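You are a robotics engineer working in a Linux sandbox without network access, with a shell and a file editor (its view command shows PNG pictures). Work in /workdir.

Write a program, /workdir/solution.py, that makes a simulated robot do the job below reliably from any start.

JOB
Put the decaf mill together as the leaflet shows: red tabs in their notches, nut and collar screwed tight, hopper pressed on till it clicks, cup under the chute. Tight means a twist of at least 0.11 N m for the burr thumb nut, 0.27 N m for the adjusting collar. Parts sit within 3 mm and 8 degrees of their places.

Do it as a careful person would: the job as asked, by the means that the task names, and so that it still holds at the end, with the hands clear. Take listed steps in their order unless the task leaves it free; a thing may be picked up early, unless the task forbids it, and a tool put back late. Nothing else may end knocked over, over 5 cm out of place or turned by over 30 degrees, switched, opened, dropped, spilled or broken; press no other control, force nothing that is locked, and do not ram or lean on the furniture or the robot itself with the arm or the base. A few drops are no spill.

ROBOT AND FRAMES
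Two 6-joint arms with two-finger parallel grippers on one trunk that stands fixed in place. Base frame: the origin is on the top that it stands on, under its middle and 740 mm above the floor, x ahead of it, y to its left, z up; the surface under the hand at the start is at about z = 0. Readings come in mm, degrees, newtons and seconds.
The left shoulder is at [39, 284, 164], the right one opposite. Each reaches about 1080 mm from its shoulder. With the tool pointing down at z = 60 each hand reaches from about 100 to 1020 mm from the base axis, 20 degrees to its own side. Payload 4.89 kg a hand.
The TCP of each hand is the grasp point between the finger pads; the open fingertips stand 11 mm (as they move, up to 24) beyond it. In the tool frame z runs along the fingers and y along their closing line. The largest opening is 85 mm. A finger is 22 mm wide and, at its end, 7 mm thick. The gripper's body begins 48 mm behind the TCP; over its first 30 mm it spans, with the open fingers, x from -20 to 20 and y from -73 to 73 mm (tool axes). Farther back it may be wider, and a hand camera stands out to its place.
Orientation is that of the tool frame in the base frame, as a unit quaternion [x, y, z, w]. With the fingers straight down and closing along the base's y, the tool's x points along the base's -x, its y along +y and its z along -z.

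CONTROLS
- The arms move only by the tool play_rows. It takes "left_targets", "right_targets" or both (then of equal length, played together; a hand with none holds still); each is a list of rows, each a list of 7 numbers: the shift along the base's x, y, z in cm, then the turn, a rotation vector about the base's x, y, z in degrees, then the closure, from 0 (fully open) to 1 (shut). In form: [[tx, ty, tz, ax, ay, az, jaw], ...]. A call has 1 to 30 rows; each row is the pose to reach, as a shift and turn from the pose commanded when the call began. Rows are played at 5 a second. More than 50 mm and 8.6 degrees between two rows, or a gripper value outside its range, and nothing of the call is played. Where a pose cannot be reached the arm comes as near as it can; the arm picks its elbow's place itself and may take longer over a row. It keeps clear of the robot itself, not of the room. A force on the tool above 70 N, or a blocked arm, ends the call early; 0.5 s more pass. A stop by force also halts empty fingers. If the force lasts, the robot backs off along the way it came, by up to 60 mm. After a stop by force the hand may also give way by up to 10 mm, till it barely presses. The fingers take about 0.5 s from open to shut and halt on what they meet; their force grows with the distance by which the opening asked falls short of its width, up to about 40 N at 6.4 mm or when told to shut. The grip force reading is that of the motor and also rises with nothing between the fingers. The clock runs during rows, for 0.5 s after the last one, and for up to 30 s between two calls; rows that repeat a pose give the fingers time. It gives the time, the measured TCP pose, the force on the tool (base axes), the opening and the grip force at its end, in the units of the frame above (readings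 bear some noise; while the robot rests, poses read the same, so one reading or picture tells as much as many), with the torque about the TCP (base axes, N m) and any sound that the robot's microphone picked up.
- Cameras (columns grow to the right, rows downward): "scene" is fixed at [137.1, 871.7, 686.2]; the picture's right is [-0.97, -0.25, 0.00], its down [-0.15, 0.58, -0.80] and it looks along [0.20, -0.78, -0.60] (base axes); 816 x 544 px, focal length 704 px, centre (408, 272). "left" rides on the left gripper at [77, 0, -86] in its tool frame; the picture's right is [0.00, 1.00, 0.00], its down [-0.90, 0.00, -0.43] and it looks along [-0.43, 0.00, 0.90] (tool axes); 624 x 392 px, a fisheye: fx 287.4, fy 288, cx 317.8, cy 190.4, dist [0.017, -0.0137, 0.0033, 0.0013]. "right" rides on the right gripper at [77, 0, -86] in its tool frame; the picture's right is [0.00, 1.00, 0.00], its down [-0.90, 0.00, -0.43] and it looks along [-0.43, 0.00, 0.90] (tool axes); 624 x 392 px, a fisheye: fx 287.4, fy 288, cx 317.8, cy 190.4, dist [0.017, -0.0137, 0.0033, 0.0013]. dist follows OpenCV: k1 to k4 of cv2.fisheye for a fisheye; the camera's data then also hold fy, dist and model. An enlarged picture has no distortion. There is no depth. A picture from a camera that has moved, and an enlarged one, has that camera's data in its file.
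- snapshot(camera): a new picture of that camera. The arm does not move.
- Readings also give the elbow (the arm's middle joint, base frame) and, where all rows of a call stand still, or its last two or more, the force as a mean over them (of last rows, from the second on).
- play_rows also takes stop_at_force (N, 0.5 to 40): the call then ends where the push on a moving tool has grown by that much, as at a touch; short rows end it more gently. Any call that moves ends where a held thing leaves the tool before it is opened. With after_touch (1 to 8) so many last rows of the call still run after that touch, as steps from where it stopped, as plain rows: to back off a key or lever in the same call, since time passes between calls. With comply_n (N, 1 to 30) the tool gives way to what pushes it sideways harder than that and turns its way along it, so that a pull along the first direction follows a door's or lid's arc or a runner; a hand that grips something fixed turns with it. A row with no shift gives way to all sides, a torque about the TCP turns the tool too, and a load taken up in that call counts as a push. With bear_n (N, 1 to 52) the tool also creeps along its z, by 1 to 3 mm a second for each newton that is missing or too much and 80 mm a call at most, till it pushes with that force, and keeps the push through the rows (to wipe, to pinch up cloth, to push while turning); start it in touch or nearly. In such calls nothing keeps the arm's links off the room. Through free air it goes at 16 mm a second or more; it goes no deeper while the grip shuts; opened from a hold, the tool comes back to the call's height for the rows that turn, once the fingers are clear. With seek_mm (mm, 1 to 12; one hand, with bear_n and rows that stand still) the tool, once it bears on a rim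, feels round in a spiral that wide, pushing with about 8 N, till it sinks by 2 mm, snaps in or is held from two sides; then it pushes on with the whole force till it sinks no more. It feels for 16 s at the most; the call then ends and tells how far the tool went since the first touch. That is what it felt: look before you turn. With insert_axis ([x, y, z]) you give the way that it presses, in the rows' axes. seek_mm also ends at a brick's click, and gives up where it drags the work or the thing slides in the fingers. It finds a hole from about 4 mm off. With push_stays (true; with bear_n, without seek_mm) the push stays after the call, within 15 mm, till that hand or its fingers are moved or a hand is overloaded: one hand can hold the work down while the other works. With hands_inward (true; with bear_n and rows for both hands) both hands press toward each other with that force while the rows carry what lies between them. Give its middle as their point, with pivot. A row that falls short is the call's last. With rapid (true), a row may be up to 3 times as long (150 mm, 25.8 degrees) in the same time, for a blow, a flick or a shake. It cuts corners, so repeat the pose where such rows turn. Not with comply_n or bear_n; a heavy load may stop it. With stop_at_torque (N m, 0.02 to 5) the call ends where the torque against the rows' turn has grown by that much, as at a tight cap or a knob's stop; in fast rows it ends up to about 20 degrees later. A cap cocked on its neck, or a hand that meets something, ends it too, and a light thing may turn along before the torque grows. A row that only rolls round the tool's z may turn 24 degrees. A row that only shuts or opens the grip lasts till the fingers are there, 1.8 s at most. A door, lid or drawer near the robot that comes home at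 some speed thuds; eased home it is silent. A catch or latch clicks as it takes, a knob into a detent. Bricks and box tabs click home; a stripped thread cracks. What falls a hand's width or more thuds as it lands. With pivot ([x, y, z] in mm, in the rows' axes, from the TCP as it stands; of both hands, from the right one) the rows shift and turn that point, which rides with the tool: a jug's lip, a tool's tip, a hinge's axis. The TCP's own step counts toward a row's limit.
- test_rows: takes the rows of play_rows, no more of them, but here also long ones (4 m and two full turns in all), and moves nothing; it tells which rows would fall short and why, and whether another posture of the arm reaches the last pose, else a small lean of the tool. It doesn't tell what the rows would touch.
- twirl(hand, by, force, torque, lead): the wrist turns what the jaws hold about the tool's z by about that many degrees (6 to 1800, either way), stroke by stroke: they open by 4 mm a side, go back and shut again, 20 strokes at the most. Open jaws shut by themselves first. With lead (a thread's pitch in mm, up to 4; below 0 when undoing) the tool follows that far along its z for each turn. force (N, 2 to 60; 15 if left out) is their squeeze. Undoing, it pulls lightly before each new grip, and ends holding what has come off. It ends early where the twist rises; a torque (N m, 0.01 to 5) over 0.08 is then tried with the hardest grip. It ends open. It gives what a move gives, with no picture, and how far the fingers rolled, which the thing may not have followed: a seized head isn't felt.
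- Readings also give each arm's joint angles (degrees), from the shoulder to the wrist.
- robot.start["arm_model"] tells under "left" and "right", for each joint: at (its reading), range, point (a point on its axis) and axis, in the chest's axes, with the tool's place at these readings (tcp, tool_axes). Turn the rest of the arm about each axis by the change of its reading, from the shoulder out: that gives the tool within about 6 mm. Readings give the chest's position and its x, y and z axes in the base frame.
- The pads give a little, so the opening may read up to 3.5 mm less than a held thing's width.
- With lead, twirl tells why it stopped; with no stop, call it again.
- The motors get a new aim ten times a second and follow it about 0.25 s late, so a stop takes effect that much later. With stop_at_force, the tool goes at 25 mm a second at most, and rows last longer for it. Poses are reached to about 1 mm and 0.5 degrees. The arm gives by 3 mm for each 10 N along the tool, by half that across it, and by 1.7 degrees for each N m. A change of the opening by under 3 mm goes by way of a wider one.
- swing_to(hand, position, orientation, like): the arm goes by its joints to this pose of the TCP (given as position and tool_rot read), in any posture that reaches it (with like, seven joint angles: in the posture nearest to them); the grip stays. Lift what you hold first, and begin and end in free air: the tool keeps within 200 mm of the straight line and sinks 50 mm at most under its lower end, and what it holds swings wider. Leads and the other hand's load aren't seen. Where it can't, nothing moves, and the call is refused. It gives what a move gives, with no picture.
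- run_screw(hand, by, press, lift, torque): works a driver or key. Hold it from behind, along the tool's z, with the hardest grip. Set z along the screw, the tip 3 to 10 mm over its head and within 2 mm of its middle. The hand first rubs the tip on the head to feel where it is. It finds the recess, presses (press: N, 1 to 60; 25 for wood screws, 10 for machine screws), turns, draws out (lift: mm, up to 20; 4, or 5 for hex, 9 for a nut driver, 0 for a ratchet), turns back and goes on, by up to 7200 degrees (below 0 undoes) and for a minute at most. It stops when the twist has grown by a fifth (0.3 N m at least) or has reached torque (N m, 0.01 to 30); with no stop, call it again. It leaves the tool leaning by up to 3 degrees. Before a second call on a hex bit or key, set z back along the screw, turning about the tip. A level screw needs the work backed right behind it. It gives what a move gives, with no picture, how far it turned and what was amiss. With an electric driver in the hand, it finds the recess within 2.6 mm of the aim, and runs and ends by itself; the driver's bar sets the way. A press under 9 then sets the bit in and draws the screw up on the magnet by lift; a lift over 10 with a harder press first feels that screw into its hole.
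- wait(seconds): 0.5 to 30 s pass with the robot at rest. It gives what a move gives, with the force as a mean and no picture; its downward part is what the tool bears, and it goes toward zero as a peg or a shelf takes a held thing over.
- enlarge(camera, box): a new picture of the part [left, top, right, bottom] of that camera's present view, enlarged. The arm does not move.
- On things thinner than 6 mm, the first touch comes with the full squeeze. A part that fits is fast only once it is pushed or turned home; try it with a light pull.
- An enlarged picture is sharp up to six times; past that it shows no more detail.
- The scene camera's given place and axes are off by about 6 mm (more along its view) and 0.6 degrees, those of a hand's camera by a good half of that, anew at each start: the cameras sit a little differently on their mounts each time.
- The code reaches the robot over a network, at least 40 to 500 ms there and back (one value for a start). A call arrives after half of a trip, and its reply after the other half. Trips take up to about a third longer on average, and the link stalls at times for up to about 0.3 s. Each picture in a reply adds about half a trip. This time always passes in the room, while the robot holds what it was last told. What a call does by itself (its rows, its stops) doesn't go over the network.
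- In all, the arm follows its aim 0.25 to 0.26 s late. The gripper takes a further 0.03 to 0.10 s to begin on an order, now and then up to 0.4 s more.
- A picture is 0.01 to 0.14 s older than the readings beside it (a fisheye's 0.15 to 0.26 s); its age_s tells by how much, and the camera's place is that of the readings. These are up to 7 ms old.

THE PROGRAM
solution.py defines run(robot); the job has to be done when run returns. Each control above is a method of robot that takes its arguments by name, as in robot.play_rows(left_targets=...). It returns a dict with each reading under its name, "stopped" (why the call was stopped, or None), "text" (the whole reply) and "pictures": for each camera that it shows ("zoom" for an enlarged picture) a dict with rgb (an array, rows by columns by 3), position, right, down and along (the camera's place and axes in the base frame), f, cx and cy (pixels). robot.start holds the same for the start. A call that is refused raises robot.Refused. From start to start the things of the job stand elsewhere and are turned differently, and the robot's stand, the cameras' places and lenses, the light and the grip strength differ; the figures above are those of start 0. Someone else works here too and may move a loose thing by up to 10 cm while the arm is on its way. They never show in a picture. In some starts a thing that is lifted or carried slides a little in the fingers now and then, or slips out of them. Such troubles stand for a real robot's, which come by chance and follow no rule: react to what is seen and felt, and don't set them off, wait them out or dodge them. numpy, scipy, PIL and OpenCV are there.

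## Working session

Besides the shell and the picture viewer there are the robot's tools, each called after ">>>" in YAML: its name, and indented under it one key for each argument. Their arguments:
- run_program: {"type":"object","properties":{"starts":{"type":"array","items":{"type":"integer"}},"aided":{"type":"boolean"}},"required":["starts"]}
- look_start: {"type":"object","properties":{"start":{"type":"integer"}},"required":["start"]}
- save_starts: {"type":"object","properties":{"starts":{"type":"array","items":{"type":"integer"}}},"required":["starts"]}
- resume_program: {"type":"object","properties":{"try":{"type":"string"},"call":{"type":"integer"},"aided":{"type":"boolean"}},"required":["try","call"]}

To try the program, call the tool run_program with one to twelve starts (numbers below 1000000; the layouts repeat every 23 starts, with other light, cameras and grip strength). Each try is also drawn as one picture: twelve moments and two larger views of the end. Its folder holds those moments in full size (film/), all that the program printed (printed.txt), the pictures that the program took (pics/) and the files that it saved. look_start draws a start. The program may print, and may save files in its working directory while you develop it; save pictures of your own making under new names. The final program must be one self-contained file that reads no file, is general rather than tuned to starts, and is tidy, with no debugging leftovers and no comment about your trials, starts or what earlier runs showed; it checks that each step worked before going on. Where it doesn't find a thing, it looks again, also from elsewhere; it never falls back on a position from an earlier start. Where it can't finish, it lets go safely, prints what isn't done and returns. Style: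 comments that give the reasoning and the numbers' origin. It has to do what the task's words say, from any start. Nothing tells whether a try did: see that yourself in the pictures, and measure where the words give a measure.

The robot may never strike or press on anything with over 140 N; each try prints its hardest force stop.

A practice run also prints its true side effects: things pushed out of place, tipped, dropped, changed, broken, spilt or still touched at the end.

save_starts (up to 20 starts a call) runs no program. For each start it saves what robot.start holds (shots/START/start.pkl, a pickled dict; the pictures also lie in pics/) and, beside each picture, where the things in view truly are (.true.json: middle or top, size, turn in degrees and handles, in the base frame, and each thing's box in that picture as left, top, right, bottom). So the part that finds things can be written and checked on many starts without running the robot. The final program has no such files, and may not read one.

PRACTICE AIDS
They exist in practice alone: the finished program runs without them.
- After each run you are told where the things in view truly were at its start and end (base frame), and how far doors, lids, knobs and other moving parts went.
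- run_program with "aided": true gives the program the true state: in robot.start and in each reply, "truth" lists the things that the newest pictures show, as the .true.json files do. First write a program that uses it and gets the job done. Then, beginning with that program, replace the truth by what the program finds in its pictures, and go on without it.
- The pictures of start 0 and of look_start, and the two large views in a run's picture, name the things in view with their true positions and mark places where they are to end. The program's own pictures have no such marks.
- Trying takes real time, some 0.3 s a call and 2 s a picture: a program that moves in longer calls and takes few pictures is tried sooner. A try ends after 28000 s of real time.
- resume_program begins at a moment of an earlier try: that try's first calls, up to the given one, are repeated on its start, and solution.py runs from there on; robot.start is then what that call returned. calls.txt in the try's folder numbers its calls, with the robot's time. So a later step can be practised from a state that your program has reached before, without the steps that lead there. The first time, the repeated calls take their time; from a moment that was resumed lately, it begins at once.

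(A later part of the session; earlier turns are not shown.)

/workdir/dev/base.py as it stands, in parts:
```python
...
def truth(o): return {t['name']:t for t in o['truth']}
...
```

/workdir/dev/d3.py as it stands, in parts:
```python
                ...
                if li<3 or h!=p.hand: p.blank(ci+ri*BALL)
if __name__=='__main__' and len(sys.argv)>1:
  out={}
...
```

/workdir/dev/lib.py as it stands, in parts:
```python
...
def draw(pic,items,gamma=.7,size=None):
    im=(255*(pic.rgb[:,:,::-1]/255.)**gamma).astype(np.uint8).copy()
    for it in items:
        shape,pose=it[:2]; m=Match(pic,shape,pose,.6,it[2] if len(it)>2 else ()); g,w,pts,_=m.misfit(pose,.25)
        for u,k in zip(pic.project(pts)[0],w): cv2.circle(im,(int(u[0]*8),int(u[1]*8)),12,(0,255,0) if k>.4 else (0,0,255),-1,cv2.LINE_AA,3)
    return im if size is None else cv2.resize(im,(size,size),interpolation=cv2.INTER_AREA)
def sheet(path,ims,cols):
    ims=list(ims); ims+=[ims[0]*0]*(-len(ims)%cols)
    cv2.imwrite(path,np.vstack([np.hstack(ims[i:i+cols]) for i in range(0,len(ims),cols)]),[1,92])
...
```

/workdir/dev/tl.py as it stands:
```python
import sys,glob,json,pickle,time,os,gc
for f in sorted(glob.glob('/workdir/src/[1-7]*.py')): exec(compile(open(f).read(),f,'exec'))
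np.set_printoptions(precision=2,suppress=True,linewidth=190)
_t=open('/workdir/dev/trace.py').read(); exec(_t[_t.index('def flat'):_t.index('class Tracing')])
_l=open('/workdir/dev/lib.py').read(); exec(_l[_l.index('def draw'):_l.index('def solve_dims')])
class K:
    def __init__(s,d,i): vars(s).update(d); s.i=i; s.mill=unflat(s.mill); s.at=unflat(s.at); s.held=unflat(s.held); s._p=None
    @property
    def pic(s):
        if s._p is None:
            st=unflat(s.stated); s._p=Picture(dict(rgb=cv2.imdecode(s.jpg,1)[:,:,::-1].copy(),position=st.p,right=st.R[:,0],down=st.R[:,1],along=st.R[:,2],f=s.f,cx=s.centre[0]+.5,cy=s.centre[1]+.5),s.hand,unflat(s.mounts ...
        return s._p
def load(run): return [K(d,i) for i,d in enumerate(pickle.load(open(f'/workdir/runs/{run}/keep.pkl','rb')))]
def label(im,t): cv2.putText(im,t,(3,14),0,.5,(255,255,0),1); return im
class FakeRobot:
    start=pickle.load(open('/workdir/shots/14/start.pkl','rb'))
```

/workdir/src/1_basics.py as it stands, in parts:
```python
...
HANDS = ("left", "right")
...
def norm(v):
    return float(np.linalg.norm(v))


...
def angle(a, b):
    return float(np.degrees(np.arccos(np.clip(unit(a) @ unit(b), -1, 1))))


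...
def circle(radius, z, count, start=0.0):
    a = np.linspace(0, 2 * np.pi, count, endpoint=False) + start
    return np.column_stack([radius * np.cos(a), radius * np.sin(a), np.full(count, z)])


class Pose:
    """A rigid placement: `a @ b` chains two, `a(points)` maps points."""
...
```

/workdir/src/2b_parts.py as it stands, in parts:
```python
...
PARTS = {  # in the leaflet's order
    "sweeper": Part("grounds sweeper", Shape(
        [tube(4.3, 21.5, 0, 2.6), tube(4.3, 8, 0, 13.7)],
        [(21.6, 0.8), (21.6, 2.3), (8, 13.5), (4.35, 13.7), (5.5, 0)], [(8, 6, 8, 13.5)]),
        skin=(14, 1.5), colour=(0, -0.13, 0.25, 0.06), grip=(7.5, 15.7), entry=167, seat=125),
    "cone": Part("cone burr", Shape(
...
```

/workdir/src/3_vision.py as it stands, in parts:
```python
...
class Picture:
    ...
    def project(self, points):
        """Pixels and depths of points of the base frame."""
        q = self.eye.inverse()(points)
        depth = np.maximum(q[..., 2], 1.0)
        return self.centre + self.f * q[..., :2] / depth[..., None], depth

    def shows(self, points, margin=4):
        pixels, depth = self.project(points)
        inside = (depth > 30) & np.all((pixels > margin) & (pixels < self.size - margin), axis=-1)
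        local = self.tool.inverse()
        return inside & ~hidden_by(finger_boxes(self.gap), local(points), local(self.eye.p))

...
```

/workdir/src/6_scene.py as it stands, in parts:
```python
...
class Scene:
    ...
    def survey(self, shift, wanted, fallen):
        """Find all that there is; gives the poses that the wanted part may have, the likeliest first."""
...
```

```bash
cd /workdir; awk '$1>=195 && $1<=330' runs/029_start65/log.txt | grep -v -E "zoom|make_way" | cut -c1-250 | head -150
```

```text
 196  341.4     = nut foot [ 22.7 287.9   0. ] tilt 0.0 err [-0.3 -0.1  0.3] truetilt 0 age 0 sup 0.50 0.50 0.40 0.49 0.48 [3.6s]
 196  341.4   > choose_grasp nut right
 196  341.4     = right local [ 0.   0.  27.5] lean 0 merit 3.0 [0.4s]
 197  346.2     . play_ l 6  p [-128.   360.3  628.8] F [-0.6  0.3  0.3] gap 85.1  head pan, tilt: [6.2, 66.1]
 198  347.7   . play_ r 4  p [ 22.2 287.5 128. ] F [-0.2  0.2  0.2] gap 85.1  head pan, tilt: [6.2, 66.1]
 199  348.9   . play_ r 1  p [ 22.3 287.4 128.1] F [-0.2 -0.1  0. ] gap 30.9  head pan, tilt: [6.2, 66.1]
 199  348.9   > allows right
 200  348.9     . test right hand would fall short: row 4, 5, 6 (row 4: the arm would meet the robot's body; short by 16.0 mm and 0.0 degrees; no clear posture reaches the last pose from here; it does with the tool turned by [14.0, -4.0, 0.0] degrees
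 200  348.9     = False [0.0s]
 200  348.9   > choose_grasp nut right
 200  348.9     = right local [ 0.   0.  27.5] lean 0 merit 2.2 [0.7s]
 201  350.4   . play_ r 1  p [ 22.1 287.2 132.8] F [ 0.1 -0.4  0. ] gap 30.9  head pan, tilt: [6.2, 66.1]
 202  353.9   . play_ r 14  p [ 22.5 288.4 132.2] F [-0.2  0.5 -0.7] gap 30.9  head pan, tilt: [6.2, 66.1]
 203  354.7   . play_ r 1 {'stop_at_force': 6} p [ 22.8 288.4 129.1] F [-0.2  0.   0.8] gap 30.9  head pan, tilt: [6.2, 66.1]
 204  355.5   . play_ r 1  p [ 22.8 288.3 129.1] F [-0.7 -0.1 -0.2] gap 30.9  head pan, tilt: [6.2, 66.1]
 204  355.5   > allows right
 205  355.5     . test every row is in reach
 205  355.5     = True [0.0s]
 206  359.0   . play_ r 4 {'stop_at_force': 6} p [ 23.2 287.6  57.2] F [-0.6 -0.2  0.6] gap 30.9  head pan, tilt: [6.2, 66.1]
 206  359.0   > confirm right nut
 208  360.0     = nut foot [ 22.7 287.9   0. ] tilt 0.0 err [-0.3 -0.1  0.3] truetilt 0 age 0 sup 0.67 0.56 [0.2s]
 209  361.3   . play_ r 2  p [ 22.4 287.3  42.3] F [-0.8 -0.1 -0.1] gap 30.9  head pan, tilt: [6.2, 66.1]
 210  362.1   . play_ r 1  p [ 22.3 287.4  42.4] F [0.4 1.  0.2] gap 30.9  head pan, tilt: [6.2, 66.1]
 211  363.1   . play_ r 4 {'stop_at_force': 5} p [ 22.  287.3  41.3] F [-0.1  0.1 -0.3] gap 30.9  right hand out of reach, approached as far as the arm can: row 2 (row 2: the arm would meet the robot's body; short by 6.0 mm and 0.0 degrees) | head pa
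 212  364.1   . play_ r 4  p [ 22.  287.3  41.3] F [-0.3  0.8 -0.1] gap 30.9  right hand out of reach, approached as far as the arm can: row 2 (row 2: the arm would meet the robot's body; short by 6.0 mm and 0.0 degrees) | head pan, tilt: [6.2, 66.1]
 212  364.1   !! Trouble the right hand was held up on its way (out of reach)
 212  364.1 > recover
 213  365.6   . wait r 0 {'seconds': 1.0} p [ 22.  287.3  41.3] F [-0.4  0.6 -1.3] gap 30.9  head pan, tilt: [6.2, 66.1]
 213  365.6   > let_go
 214  366.6     . play_ r 1  p [ 22.  287.3  41.3] F [0.1 0.  0.5] gap 38.8  head pan, tilt: [6.2, 66.1]
 215  368.0     . play_ r 4  p [ 22.3 287.7  65.7] F [-0.4 -0.2  0.2] gap 38.8  head pan, tilt: [6.2, 66.1]
 216  369.4     . play_ r 4  p [ 22.1 288.4 133.1] F [1.1 0.1 0.3] gap 38.8  head pan, tilt: [6.2, 66.1]
 216  369.4 ===== nut216
 216  369.4 > seek nut True False
 216  369.4   > survey nut True
 217  374.4       . play_ r 21  p [ -18.5 -194.7  712.6] F [-0.7  0.5 -0.1] gap 38.8  head pan, tilt: [6.2, 66.1]
 218  379.4     . play_ l 21  p [440.2 170.6 380.3] F [-0.1  0.   1.3] gap 85.1  head pan, tilt: [6.2, 66.1]
 222  381.9     . play_ r 1  p [ -18.  -193.8  712.4] F [-0.6  0.3  0. ] gap 84.9  head pan, tilt: [6.2, 66.1]
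 223  386.2     . play_ r 17  p [ 439.3 -171.1  381.8] F [ 0.6 -0.9 -0.1] gap 84.9  head pan, tilt: [6.2, 66.1]
 227  389.2     . play_ r 5  p [ 301.7 -170.3  380.3] F [-0.5  0.4 -0.1] gap 84.9  head pan, tilt: [6.2, 66.1]
 231  392.4     . play_ l 6  p [299.5 171.4 379.7] F [ 0.6 -0.5 -1.2] gap 85.1  head pan, tilt: [6.2, 66.1]
 234  393.5     = mill [265.5  46.2  -0. ] head 3.4 err [-0.6  0.2] dyaw 0.4 boards 2 chances [array([ 231. , -157.8,   17.4])]
 234  393.5   > examine right nut
 235  426.4     . play_ r 10  p [ 224.7 -164.5  122.9] F [-0.6  0.4  0.1] gap 84.9  head pan, tilt: [6.2, 66.1]
 238  432.3     . play_ r 20  p [ 251.6 -165.   126. ] F [0.2 0.3 0.1] gap 84.9  head pan, tilt: [6.2, 66.1]
 240  433.4     !! Trouble the burr thumb nut is not where it was
 240  433.4   > find_on_mill nut
 241  438.0     . play_ l 7  p [267.2  45.8 247.7] F [-0.3  0.3 -0.4] gap 85.1  head pan, tilt: [6.2, 66.1]
 244  444.0     . play_ l 20  p [263.8  44.2 249.1] F [-0.2  0.4  0. ] gap 85.1  head pan, tilt: [6.2, 66.1]
 246  445.0     = nut foot [304.3  84.2 132.1] tilt 61.2 err [ 287.7 -203.4  128.6] truetilt 0 age 0 sup 0.29 0.26 0.29 0.57 0.18 0.26 [4.1s]
 246  445.0 > take nut
 246  445.0   > choose_grasp nut
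 246  445.0     = left local [-11.7  -0.3  22.7] lean 34 merit 1.0 [0.1s]
 246  445.0   > examine left nut
 247  450.2     . play_ l 3  p [311.6  85.4 212.2] F [-0.5 -0.2  0. ] gap 85.1  head pan, tilt: [6.2, 66.1]
 250  456.0     . play_ l 20  p [310.8  84.4 211.8] F [-0.7 -0.6  0.2] gap 85.1  head pan, tilt: [6.2, 66.1]
 252  457.1     !! Trouble the burr thumb nut is not where it was
 252  457.1   !! Trouble the burr thumb nut is not where it was
 252  457.1 > recover
 253  461.3   . wait l 0 {'seconds': 1.0} p [310.9  84.4 211.8] F [-0.2 -0.4  0.3] gap 85.1  head pan, tilt: [6.2, 66.1]
 253  461.3   > let_go
 254  462.1     . play_ l 1  p [310.9  84.4 211.8] F [-0.2  0.7  1.4] gap 85.1  head pan, tilt: [6.2, 66.1]
 255  462.8     . play_ l 1  p [311.   84.5 212.9] F [-1.2  0.4  0.6] gap 85.1  head pan, tilt: [6.2, 66.1]
 255  462.8 ===== nut255
 255  462.8 > seek nut True True
 255  462.8   > find_on_mill nut
 256  464.3     . play_ l 3  p [266.3  45.4 250.2] F [0.3 0.2 0. ] gap 85.1  head pan, tilt: [6.2, 66.1]
 259  470.2     . play_ l 20  p [265.2  45.8 248. ] F [-0.8  0.  -0.3] gap 85.1  head pan, tilt: [6.2, 66.1]
 261  471.3     = nut foot [305.2  84.4 130.9] tilt 61.0 err [ 288.5 -203.2  127.4] truetilt 0 age 0 sup 0.30 0.25 0.29 0.58 0.28 0.27 [3.9s]
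 261  471.3 > take nut
 261  471.3   > choose_grasp nut
 261  471.3     = left local [-11.7  -0.3  22.8] lean 34 merit 1.0 [0.1s]
 261  471.3   > examine left nut
 262  476.4     . play_ l 3  p [312.7  84.8 211. ] F [-0.1  0.  -0.6] gap 85.1  head pan, tilt: [6.2, 66.1]
 265  482.4     . play_ l 20  p [311.9  84.5 211. ] F [0.4 0.  0.2] gap 85.1  head pan, tilt: [6.2, 66.1]
 267  483.4     !! Trouble the burr thumb nut is not where it was
 267  483.4   !! Trouble the burr thumb nut is not where it was
 267  483.4 > recover
 268  487.6   . wait l 0 {'seconds': 1.0} p [311.9  84.5 211. ] F [-0.2  0.5 -0.7] gap 85.1  head pan, tilt: [6.2, 66.1]
 268  487.6   > let_go
 269  488.4     . play_ l 1  p [311.9  84.5 211. ] F [-0.1 -0.7 -0.4] gap 85.1  head pan, tilt: [6.2, 66.1]
 270  489.1     . play_ l 1  p [313.   84.8 211.8] F [ 0.1 -0.1  0.5] gap 85.1  head pan, tilt: [6.2, 66.1]
 270  489.1 ===== nut270
 270  489.1 > seek nut True True
 270  489.1   > find_on_mill nut
 271  490.7     . play_ l 3  p [265.3  46.6 249.4] F [-0.5  1.1 -0.2] gap 85.1  head pan, tilt: [6.2, 66.1]
 274  496.6     . play_ l 20  p [264.5  45.5 248.1] F [-0.3  0.4  0.1] gap 85.1  head pan, tilt: [6.2, 66.1]
 276  497.7     = nut foot [305.9  85.1 129.4] tilt 60.8 err [ 289.3 -202.5  126. ] truetilt 0 age 0 sup 0.26 0.25 0.27 0.32 0.58 0.28 [4.0s]
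 276  497.7 > take nut
 276  497.7   > choose_grasp nut
 276  497.7     = left local [-11.6  -0.4  22.8] lean 34 merit 1.0 [0.1s]
 276  497.7   > examine left nut
 277  502.4     . play_ l 3  p [311.2  86.3 209.5] F [-0.1  0.5 -0.8] gap 85.1  head pan, tilt: [6.2, 66.1]
 280  508.3     . play_ l 20  p [314.4  84.6 210.3] F [ 0.7  0.4 -0.1] gap 85.1  head pan, tilt: [6.2, 66.1]
 282  509.3     !! Trouble the burr thumb nut is not where it was
 282  509.3   !! Trouble the burr thumb nut is not where it was
 282  509.3 > recover
 283  513.4   . wait l 0 {'seconds': 1.0} p [314.4  84.6 210.3] F [0.5 0.3 0.2] gap 85.1  head pan, tilt: [6.2, 66.1]
 283  513.4   > let_go
 284  514.2     . play_ l 1  p [314.4  84.6 210.3] F [ 0.2 -0.4 -0.8] gap 85.1  head pan, tilt: [6.2, 66.1]
 285  515.0     . play_ l 1  p [314.   84.7 211.2] F [-0.5 -0.1 -0.4] gap 85.1  head pan, tilt: [6.2, 66.1]
 285  515.0 ===== nut285
 285  515.0 > seek nut True True
 285  515.0   > find_on_mill nut
 286  516.4     . play_ l 3  p [265.3  45.5 249.6] F [0.4 0.3 0. ] gap 85.1  head pan, tilt: [6.2, 66.1]
 289  522.4     . play_ l 20  p [266.4  46.4 247.9] F [-0.5  0.1  0.7] gap 85.1  head pan, tilt: [6.2, 66.1]
 291  523.5     = none sup 0.26 0.25 0.28 0.36 0.38 0.34 [4.0s]
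 291  523.5   > survey nut True
 292  531.2     . play_ l 17  p [439.9 171.3 380.4] F [ 0.7 -0.2  0.9] gap 85.1  head pan, tilt: [6.2, 66.1]
 296  537.9     . play_ r 23  p [ 439.9 -170.8  380.1] F [0.  0.3 0.8] gap 84.9  head pan, tilt: [6.2, 66.1]
 300  541.1     . play_ r 6  p [ 300.9 -171.4  380. ] F [0.5 0.5 0.1] gap 84.9  head pan, tilt: [6.2, 66.1]
 304  544.4     . play_ l 6  p [299.3 168.4 378.9] F [0.1 0.7 0.9] gap 85.1  head pan, tilt: [6.2, 66.1]
 307  545.5     = mill [265.5  46.2  -0. ] head 3.4 err [-0.6  0.2] dyaw 0.4 boards 2 chances [array([ 281. , -171.8,   17.4])]
 307  545.5   > examine right nut
 308  578.7     . play_ r 12  p [ 286.5 -188.2  125.4] F [ 0.1  0.3 -0.5] gap 84.9  head pan, tilt: [6.2, 66.1]
 311  585.2     . play_ r 23  p [ 285.9 -159.6  124.6] F [-0.6  0.4  0. ] gap 84.9  head pan, tilt: [6.2, 66.1]
 314  595.7     . play_ r 30  p [ 300.7 -171.7  124.9] F [ 0.2 -0.9  0.5] gap 84.9  head pan, tilt: [6.2, 66.1]
 315  597.5     . play_ r 6  p [ 303.5 -173.4  125.1] F [-0.3  0.3 -0.1] gap 84.9  head pan, tilt: [6.2, 66.1]
 317  598.6     !! Trouble the burr thumb nut is not where it was
 317  598.6   > find_on_mill nut
 318  603.0     . play_ l 7  p [265.4  46.7 249.7] F [-0.9 -0.1  0.3] gap 85.1  head pan, tilt: [6.2, 66.1]
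 321  609.0     . play_ l 20  p [266.7  46.4 248. ] F [0.3 0.4 0.6] gap 85.1  head pan, tilt: [6.2, 66.1]
 323  610.0     = none sup 0.28 0.27 0.26 0.36 0.38 0.31 [4.1s]
 323  610.0   > survey nut True
 324  617.9     . play_ l 17  p [400.2 260.1 400.2] F [ 0.1 -0.7 -0.6] gap 85.1  head pan, tilt: [6.2, 66.1]
 328  625.0     . play_ r 25  p [ 400.2 -260.7  399.2] F [ 0.5 -0.4 -0.2] gap 84.9  head pan, tilt: [6.2, 66.1]
```

```bash
cd /workdir; grep -H "MOVED" runs/*/log.txt | cut -c1-170 | tail -50; ls runs | tail -50 | tr '\n' ' '
```

```text
runs/026_start1/log.txt: 113  246.1   !! MOVED nut [431.0, -66.0, 7.0] -> [413.0, -126.0, 7.0] since 112
runs/026_start3/log.txt: 256  745.4   !! MOVED hopper [435.0, -299.0, 44.0] -> [386.0, -277.0, 44.0] since 255
runs/026_start7/log.txt: 141  371.9   !! MOVED cone [142.0, 222.0, 9.0] -> [97.0, 305.0, 9.0] since 140
runs/029_start52/log.txt:  79  143.1   !! MOVED sweeper [59.0, 275.0, 7.0] -> [93.0, 362.0, 7.0] since 78
runs/029_start56/log.txt:  76  135.2   !! MOVED sweeper [198.0, -36.0, 7.0] -> [153.0, -8.0, 7.0] since 75
runs/029_start56/log.txt:  77  136.3     !! MOVED sweeper [153.0, -8.0, 7.0] -> [147.0, -5.0, 7.0] since 76
runs/029_start63/log.txt: 490 1145.9   !! MOVED lid [168.0, -252.0, 22.0] -> [225.0, -222.0, 22.0] since 489
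runs/029_start65/log.txt:  79  143.3   !! MOVED sweeper [197.0, 306.0, 15.0] -> [201.0, 231.0, 15.0] since 78
runs/029_start65/log.txt:  80  144.4     !! MOVED sweeper [201.0, 231.0, 15.0] -> [201.0, 221.0, 15.0] since 79
021_start29 021_start3 021_start33 021_start35 021_start40 021_start7 021_start8 021_start9 022_start14 022_start15 022_start16 022_start18 022_start19 022_start20 022_start21 022_start29 022_start35 022_start40 023_start14 023_start20 024_start0 024_start10 024_start14 026_start0 026_start1 026_start11 026_start2 026_start22 026_start3 026_start4 026_start5 026_start6 026_start7 026_start8 027_start6 028_start11 028_start13 028_start2 028_start7 029_start52 029_start54 029_start55 029_start56 029_start58 029_start61 029_start62 029_start63 029_start64 029_start65 029_start67 
```

```bash
cd /workdir; cat > /tmp/a.py <<'E'
exec(open('/workdir/dev/tl.py').read())
ks=load('029_start65')
ims=[]
for k in ks:
    if 240<k.n<=246:
        im=draw(k.pic,PARTS['nut'].shape,Pose([304.3,84.2,132.1])) ; print(k.n,k.why); ims.append(k.pic.rgb.copy())
sv=[k for k in ks if 216<k.n<=234]
for k in sv:
    p=k.pic; px=p.project(np.array([23,288,7.]))[0]; print(k.n,k.hand,px,p.shows(np.array([[23,288,7.]])))
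    if p.shows(np.array([[23,288,7.]]))[0]:
        im=p.rgb.copy(); cv2.circle(im,tuple(px.astype(int).tolist()),25,(255,0,0),1); ims.append(im)
sheet(ims,'view/a.jpg',2) if 0 else None
import inspect; print(open('/workdir/dev/lib.py').read()[:2500])
cv2.imwrite('view/a.jpg',np.vstack([np.hstack([cv2.resize(i,(500,500)) for i in (ims+[ims[0]*0]*4)[j:j+2]]) for j in (0,2)])[:,:,::-1])
E
python3 /tmp/a.py
```

```text
Traceback (most recent call last):
  File "/tmp/a.py", line 6, in <module>
    im=draw(k.pic,PARTS['nut'].shape,Pose([304.3,84.2,132.1])) ; print(k.n,k.why); ims.append(k.pic.rgb.copy())
  File "<string>", line 2, in draw
TypeError: unsupported operand type(s) for ** or pow(): 'float' and 'Pose'
```

```bash
cd /workdir; sed -n '/def draw/,/def solve_dims/p' dev/lib.py; cat > /tmp/a.py <<'E'
exec(open('/workdir/dev/tl.py').read())
ks=load('029_start65')
ims=[]
for k in ks:
    if 240<k.n<=246:
        im=k.pic.rgb.copy(); px=k.pic.project(np.array([310.7,84.6,135.]))[0]; cv2.circle(im,tuple(px.astype(int).tolist()),60,(255,0,0),1); ims.append(im)
sv=[k for k in ks if 216<k.n<=234]
for k in sv:
    p=k.pic; px=p.project(np.array([23,288,7.]))[0]; print(k.n,k.hand,px,p.shows(np.array([[23,288,7.]])))
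    if p.shows(np.array([[23,288,7.]]))[0]:
        im=p.rgb.copy(); cv2.circle(im,tuple(px.astype(int).tolist()),25,(255,0,0),1); ims.append(im)
cv2.imwrite('view/a.jpg',np.vstack([np.hstack([cv2.resize(i,(500,500)) for i in (ims+[ims[0]*0]*4)[j:j+2]]) for j in (0,2)])[:,:,::-1])
E
python3 /tmp/a.py
```

```text
def draw(pic,items,gamma=.7,size=None):
    im=(255*(pic.rgb[:,:,::-1]/255.)**gamma).astype(np.uint8).copy()
    for it in items:
        shape,pose=it[:2]; m=Match(pic,shape,pose,.6,it[2] if len(it)>2 else ()); g,w,pts,_=m.misfit(pose,.25)
        for u,k in zip(pic.project(pts)[0],w): cv2.circle(im,(int(u[0]*8),int(u[1]*8)),12,(0,255,0) if k>.4 else (0,0,255),-1,cv2.LINE_AA,3)
    return im if size is None else cv2.resize(im,(size,size),interpolation=cv2.INTER_AREA)
def sheet(path,ims,cols):
    ims=list(ims); ims+=[ims[0]*0]*(-len(ims)%cols)
    cv2.imwrite(path,np.vstack([np.hstack(ims[i:i+cols]) for i in range(0,len(ims),cols)]),[1,92])
def refine_dims(groups,shape,reach=.8):
    """groups: list of (pictures,pose,covers). prints suggested dr,dz per rim / dy,dz per line, with support"""
    data={}
    for pics,pose,cov in groups:
        for p in pics:
            m=Match(p,shape,pose,reach,cov); g,w,pts,sl=m.misfit(pose,reach*.5); sl=sl@pose.R; w2=m.misfit(pose,.25)[1]
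            rad=unit(m.local*[1,1,0])
            for n in np.unique(m.numbers):
                k=m.numbers==n
                if len(shape.rims)<=n<len(shape.rims)+len(shape.lines): J=sl[k]
                else: J=np.column_stack([np.sum(sl[k]*rad[k],1),sl[k,2]])
                data.setdefault(n,[]).append((J,g[k],w[k],w2[k]))
    al=shape.rims+shape.lines+shape.walls
    for n in sorted(data):
        J,g,w,w2=(np.concatenate(x) for x in zip(*data[n]))
        d=np.linalg.solve(J.T@(J*w[:,None])+np.eye(J.shape[1])*.5,J.T@(g*w)); print(n,al[n],'n',len(g),'sup %.2f'%w2.mean(),'d',d)
def solve_dims(make,d,groups,reaches,calibrate=True,spread=[10,10,.01,.01,.01,.01],free=None):
220 left [ 849.09 -638.99] [False]
221 left [ 304.71 -637.15] [False]
225 right [1622.44 -650.3 ] [False]
226 right [1076.67 -648.2 ] [False]
229 right [1079.64  199.63] [False]
230 right [534.93 200.14] [ True]
233 left [713.06 206.99] [False]
234 left [168.95 207.48] [ True]
```

View /workdir/view/a.jpg

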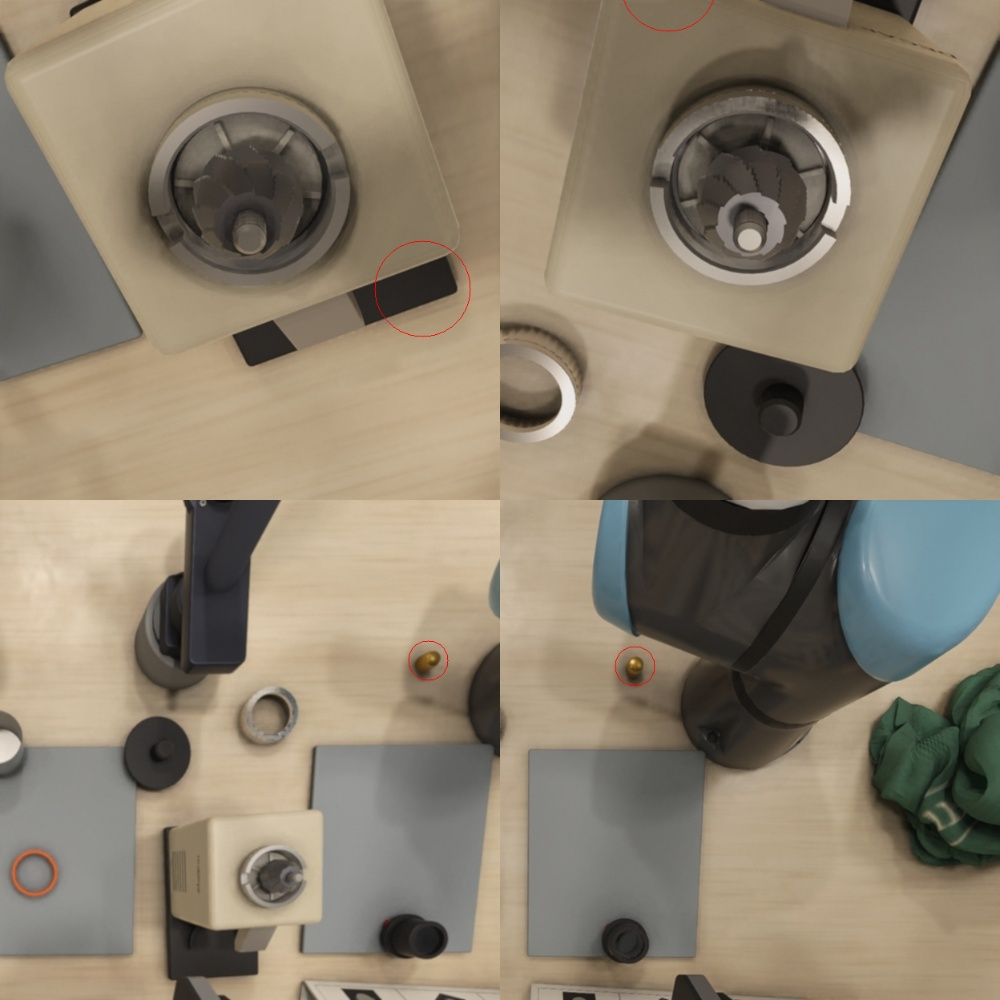

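```bash
cd /workdir; cat src/4_kinematics.py | head -140; cat > dev/sv.py <<'E'
# replay a survey offline: sv.py run first_call last_call wanted fallen
exec(open('/workdir/dev/tl.py').read())
def replay(ks,wanted,fallen,verbose=True):
    class R:
        room={}; floor=0; i=0
        def open_wide(s,*a): pass
        def travel(s,*a): pass
        def fence(s,*a): pass
        def enlarge(s,h,b): s.k=ks[s.i]; s.i+=1; return s.k.pic
        def joints(s,h): return s.k.joints[h]
    sc=Scene.__new__(Scene); sc.rig=R(); sc.at={}; sc.fitted=list(ks[0].fitted); sc.mill=ks[0].mill; sc.leaflet=None; sc.boards=[]; sc.calibrated=set(HANDS); sc.table_tone={}
    ch=sc.survey((0,0,0),wanted,fallen)
    if verbose:
        for n,p in sc.at.items(): print(n,p.p,'tilt %.0f'%angle(p.axis,Z),'err',p(PARTS[n].middle)-ks[-1].truth[n]['centre'] if n in ks[-1].truth else None)
        print('chances',[(p.p,round(angle(p.axis,Z))) for p in ch])
    return sc,ch
if __name__=='__main__' and len(sys.argv)>4:
    ks=[k for k in load(sys.argv[1]) if int(sys.argv[2])<k.n<=int(sys.argv[3])]
    _bp=best_places
    def best_places(p,shape,st,pl,sl,count=1,*a,**k):
        r=_bp(p,shape,st,pl,sl,count,*a,**k)
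        if shape is PARTS[sys.argv[4]].shape: print([(round(s,2),q.p,round(angle(q.axis,Z))) for s,q in r])
        return r
    sc,ch=replay(ks,sys.argv[4],int(sys.argv[5]))
    sheet('/workdir/view/a.jpg',[cv2.resize((k.pic.rgb[:,:,::-1]*(0.5+0.5*k.pic.open[...,None])).astype(np.uint8),(400,400)) for k in ks],4)
E
python3 dev/sv.py 029_start65 216 234 nut 1
```

```text
# ---------------------------------------------------------------------------------------------
# The arms' geometry. The robot keeps clear of itself but not of the room, so paths are checked
# here. Lengths are those of robot.start["arm_model"]; the right arm mirrors the left one.
# Joints: base, shoulder, elbow, three of the wrist.
# ---------------------------------------------------------------------------------------------

BASE = np.array([60.0, 420.0, 164.0])
UPPER_ARM, FOREARM, WRIST, HAND = 425.0, 392.0, 100.0, 242.0
UPPER_ARM_SIDE, FOREARM_SIDE, WRIST_SIDE = 138.0, 7.0, 134.0  # offsets from the base axis
MIRROR = {"left": np.array([1.0, 1, 1]), "right": np.array([1.0, -1, 1])}
# The joints' ranges less 5 degrees; the middle wrist joint also keeps off its singular 0.
LOWEST = np.array([-165.0, -90, 12, -61, 18, -170])
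HIGHEST = np.array([165.0, 107, 159, 268, 162, 170])


def links(joints):
    """For rows of joint angles of a left arm: its sideways axis, joint centres and tool frames."""
    q = np.radians(np.atleast_2d(joints)).T[:, :, None]
    ahead = np.cos(q[0]) * X - np.sin(q[0]) * Y
    side = np.sin(q[0]) * X + np.cos(q[0]) * Y

    def leaning(a):
        return np.sin(a) * ahead + np.cos(a) * Z

    elbow = BASE + UPPER_ARM * leaning(q[1])
    wrist = elbow + FOREARM * leaning(q[1] + q[2])
    pitch = q[1] + q[2] - q[3] + np.pi / 2
    neck = leaning(pitch)
    palm = wrist - WRIST_SIDE * side + WRIST * neck
    z = np.sin(q[4]) * leaning(pitch + np.pi / 2) - np.cos(q[4]) * side
    x = -np.cos(q[5]) * neck + np.sin(q[5]) * np.cross(z, neck)
    return side, elbow, wrist, palm, palm + HAND * z, np.stack([x, np.cross(z, x), z], axis=-1)


def tool_at(hand, joints):
    place, axes = (part[0] for part in links(joints)[-2:])
    flip = MIRROR[hand]
    return Pose(place * flip, flip[:, None] * axes * flip)


def joints_for(hand, tool):
    """Joint angles for a tool pose, in the posture that the arms start in; None if out of reach."""
    flip = MIRROR[hand]
    x, _, z = (flip[:, None] * tool.R * flip).T
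    palm = tool.p * flip - HAND * z - BASE
    out = np.hypot(palm[0], palm[1])
    if out < WRIST_SIDE + 5:
        return None
    pan = np.arctan2(palm[1], palm[0]) + np.arcsin(WRIST_SIDE / out)
    ahead, side = np.array([np.cos(pan), np.sin(pan), 0]), np.array([-np.sin(pan), np.cos(pan), 0])
    neck = unit(np.cross(z, side))
    r, h = (palm - WRIST * neck) @ ahead, (palm - WRIST * neck) @ Z
    cosine = (r * r + h * h - UPPER_ARM ** 2 - FOREARM ** 2) / (2 * UPPER_ARM * FOREARM)
    if abs(cosine) > 1:
        return None
    bend = np.arccos(cosine)
    lean = np.arctan2(r, h) - np.arctan2(FOREARM * np.sin(bend), UPPER_ARM + FOREARM * cosine)
    pitch = np.arctan2(neck @ ahead, neck @ Z)
    q = np.degrees([-pan, lean, bend, lean + bend - pitch + np.pi / 2, np.arccos(np.clip(-z @ side, -1, 1)),
                    np.arctan2(x @ np.cross(z, neck), -x @ neck)])
    q[0], q[3] = wrap(q[0]), wrap(q[3] - 104) + 104
    return q if np.all((q >= LOWEST) & (q <= HIGHEST)) else None


def hand_balls(gap):
    """Balls (x, y, z, radius) in the tool frame that fill the gripper and its camera."""
    tip, inner = tip_reach(gap), gap / 2
    balls = [(0, 0, -140, 41), (0, 0, -112, 40), (78, 0, -92, 23), (50, 0, -108, 14), (-36, 0, -100, 22),
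             (0, 0, -68, 21)]
    for s in (-1, 1):
        balls += [(x, s * (inner + 3.5), tip - z, 3.6) for x in (-7.5, 0, 7.5) for z in (3.5, 10, 18)]
        balls += [(x, s * (inner + 7), tip - z, 7.2) for x in (-4, 4) for z in (13, 24, 34)]
        balls += [(x, s * (inner + 8), tip - 46, 11) for x in (-9, 9)]
        balls += [(0, s * (inner + 19), tip - 50, 13), (0, s * (47 + gap / 8), tip - 72, 15),
                  (0, s * (52 + gap / 12), -84, 15), (0, s * 22, -72, 22)]
    return np.array(balls, float)


def part_balls(name, pose):
    """Two rings of balls that fill a part."""
    shape = PARTS[name].shape
    size = min(shape.radius, shape.height / 2, 12)
    centres = np.vstack([circle(shape.radius - size, z, 10) for z in (size, shape.height - size)])
    return np.column_stack([pose(centres), np.full(len(centres), 1.3 * size)])


def arm_balls(hand, joints, carried):
    """Balls that fill the arm: centres (rows of joints, balls, 3), radii, and each one's link.

    Links: 0 shoulder, 1 upper arm, 2 elbow and forearm, 3 wrist, 4 what the tool frame carries."""
    side, elbow, wrist, palm, tcp, axes = links(joints)
    base, z = BASE + 0 * side, axes[:, :, 2]
    neck = wrist - WRIST_SIDE * side
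    rods = ((0, base - 120 * Z, base + 10 * Z, 64, 4),
            (0, base - 40 * side, base - 150 * side, 63, 4),
            (1, base - UPPER_ARM_SIDE * side, elbow - UPPER_ARM_SIDE * side, 56, 10),
            (2, elbow - 150 * side, elbow - 10 * side, 63, 4),
            (2, elbow - FOREARM_SIDE * side, wrist - FOREARM_SIDE * side, 45, 10),
            (3, wrist + 12 * side, neck, 44, 4),
            (3, neck - 0.2 * (palm - neck), palm, 44, 4),
            (3, palm - 20 * z, palm + 70 * z, 43, 3))
    centres = [a[:, None] + (b - a)[:, None] * np.linspace(0, 1, n)[:, None] for _, a, b, _, n in rods]
    centres.append(tcp[:, None] + np.einsum("nij,bj->nbi", axes, carried[:, :3] * MIRROR[hand]))
    radii = np.concatenate([[r] * n for *_, r, n in rods] + [carried[:, 3]])
    link = np.concatenate([[k] * n for k, *_, n in rods] + [[4] * len(carried)])
    return np.concatenate(centres, axis=1) * MIRROR[hand], radii, link


class Block:
    """An obstacle: a box between two corners, or with `round` the cylinder that fits in it."""

    def __init__(self, pose, low, high, round=False):
        self.local = (pose @ Pose(np.add(low, high) / 2)).inverse()
        self.half, self.round = np.subtract(high, low) / 2, round

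    def distance(self, points):
        q = np.abs(self.local(points))
        if self.round:
            q = np.stack([np.hypot(q[..., 0], q[..., 1]), q[..., 2]], axis=-1)
        q = q - self.half[-q.shape[-1]:]
        return np.linalg.norm(np.maximum(q, 0), axis=-1) + np.minimum(q.max(axis=-1), 0)


# The camera mast on the trunk: foot, bracket, leaning pole and head.
MAST = [Block(Pose(), (-52, -52, 0), (52, 52, 95), round=True),
        Block(Pose(), (-105, -29, 85), (70, 29, 116)),
        Block(Pose((5, 0, 110), turn(-12.5 * Y)), (-22, -22, 0), (22, 22, 720), round=True),
        Block(Pose(), (-200, -70, 780), (-60, 70, 950))]
FEET = [Block(Pose((60, side * 420, 0)), (-76, -76, 0), (76, 76, 40), round=True) for side in (-1, 1)]


[(0.92, array([ 293.08, -158.25,   17.78]), 92), (0.86, array([ 230.7 , -164.  ,   17.78]), 92), (0.86, array([ 282.7 , -168.  ,   17.78]), 92), (0.83, array([ 245.08, -161.75,   17.78]), 92)]
[(0.86, array([ 293.22, -160.91,   17.4 ]), 90)]
[(0.89, array([ 230.7 , -166.  ,   17.78]), 92)]
[(0.85, array([ 281.02, -171.85,   17.4 ]), 90)]
[(0.78, array([ 245.08, -161.75,    9.78]), 92)]
seal [ 264. -168.    8.] tilt 0 err [ 1.   -1.   -0.45]
ring [342. 284.   8.] tilt 0 err [ 0.   1.  -0.2]
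lid [126.94 -25.26   9.32] tilt 15 err [ 3.   -0.    4.12]
cup [ 122. -206.    8.] tilt 0 err [ 0.   0.  -0.5]
hopper [ 338. -330.    0.] tilt 0 err [ 0.   -1.   -0.15]
collar [ 84. 104.   0.] tilt 0 err [ 0.   0.  -0.2]
nut [ 230.7  -166.     17.78] tilt 92 err [ 215.   -454.     10.52]
chances [(array([ 230.7 , -166.  ,   17.78]), 92)]
```

```bash
cd /workdir; cat > dev/sv2.py <<'E'
exec(open('/workdir/dev/sv.py').read().split("if __name__")[0])
import itertools as it
_bp=best_places
def best_places(p,shape,st,pl,sl,count=1,*a,**k):
    if len(st)>30 and count==4:
        r=_bp(p,shape,st,pl,sl,20,*a,**k); t=CUR['t']
        d=[norm((q(Z*shape.height/2)-t['centre'])[:2]) for s,q in r]
        rank=next((i for i,x in enumerate(d) if x<8),None)
        print(CUR['tag'],'true tilt',t['tilt'],'rank',rank,'score %.2f'%(r[rank][0] if rank is not None else -1),'top %.2f'%r[0][0],flush=True); raise StopIteration
    return _bp(p,shape,st,pl,sl,count,*a,**k)
CUR={}
for run in sorted(glob.glob('/workdir/runs/02[6-9]*'))[int(sys.argv[1])::2]:
    run=os.path.basename(run)
    if not os.path.exists(f'/workdir/runs/{run}/keep.pkl'): continue
    ks=[k for k in load(run) if k.why.endswith('survey')]
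    groups=[ks[i:i+8] for i in range(0,len(ks),8)]
    for gi,g in enumerate(groups):
        if len(g)<8: continue
        for name in (['nut'] if gi==0 else [g[0].part]):
            if gi==0: 
                later=[k for k in load(run) if k.mill and 'examine' in k.why]
                for k in g: k.mill=later[0].mill; k.mounts=later[0].mounts
            CUR.update(t=g[-1].truth[name],tag=f'{run} {g[-1].n} {name}')
            for k in g: k.fitted=[n for n in PARTS if n!=name] if 0 else k.fitted
            try: replay(g,name,True,False)
            except StopIteration: pass
            for k in g: k._p=None
E
(python3 dev/sv2.py 0 > /tmp/o0 2>&1 &) ; timeout 570 python3 dev/sv2.py 1 > /tmp/o1 2>&1; cat /tmp/o0 /tmp/o1
```

```text
026_start0 12 nut true tilt 0 rank 0 score 0.89 top 0.89
026_start11 12 nut true tilt 180 rank 0 score 0.90 top 0.90
026_start11 164 nut true tilt 0 rank None score -1.00 top 0.71
026_start11 185 nut true tilt 0 rank None score -1.00 top 0.73
026_start11 208 nut true tilt 0 rank None score -1.00 top 0.90
026_start11 240 nut true tilt 0 rank None score -1.00 top 0.75
026_start11 260 nut true tilt 0 rank None score -1.00 top 0.74
026_start11 283 nut true tilt 0 rank None score -1.00 top 0.91
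026_start11 311 nut true tilt 0 rank None score -1.00 top 0.72
026_start11 327 nut true tilt 0 rank None score -1.00 top 0.73
026_start11 345 nut true tilt 0 rank None score -1.00 top 0.76
026_start11 361 nut true tilt 0 rank None score -1.00 top 0.74
026_start11 384 nut true tilt 0 rank None score -1.00 top 0.91
026_start22 12 nut true tilt 0 rank 0 score 0.87 top 0.87
026_start4 12 nut true tilt 0 rank 0 score 0.98 top 0.98
026_start1 12 nut true tilt 0 rank 0 score 0.95 top 0.95
026_start1 131 nut true tilt 0 rank 0 score 0.88 top 0.88
026_start2 12 nut true tilt 0 rank 0 score 0.84 top 0.84
026_start2 91 cone true tilt 0 rank None score -1.00 top 1.00
026_start2 110 cone true tilt 0 rank None score -1.00 top 0.99
026_start2 129 cone true tilt 0 rank None score -1.00 top 0.96
026_start2 148 cone true tilt 0 rank None score -1.00 top 0.93
026_start2 179 cone true tilt 0 rank None score -1.00 top 0.99
026_start3 12 nut true tilt 0 rank 0 score 0.95 top 0.95
026_start3 271 hopper true tilt 0 rank 0 score 0.93 top 0.93
026_start5 12 nut true tilt 0 rank 0 score 0.92 top 0.92
026_start5 90 cone true tilt 29 rank 11 score 0.79 top 0.86
026_start7 12 nut true tilt 0 rank 0 score 0.80 top 0.80
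026_start7 90 cone true tilt 0 rank None score -1.00 top 0.92
```

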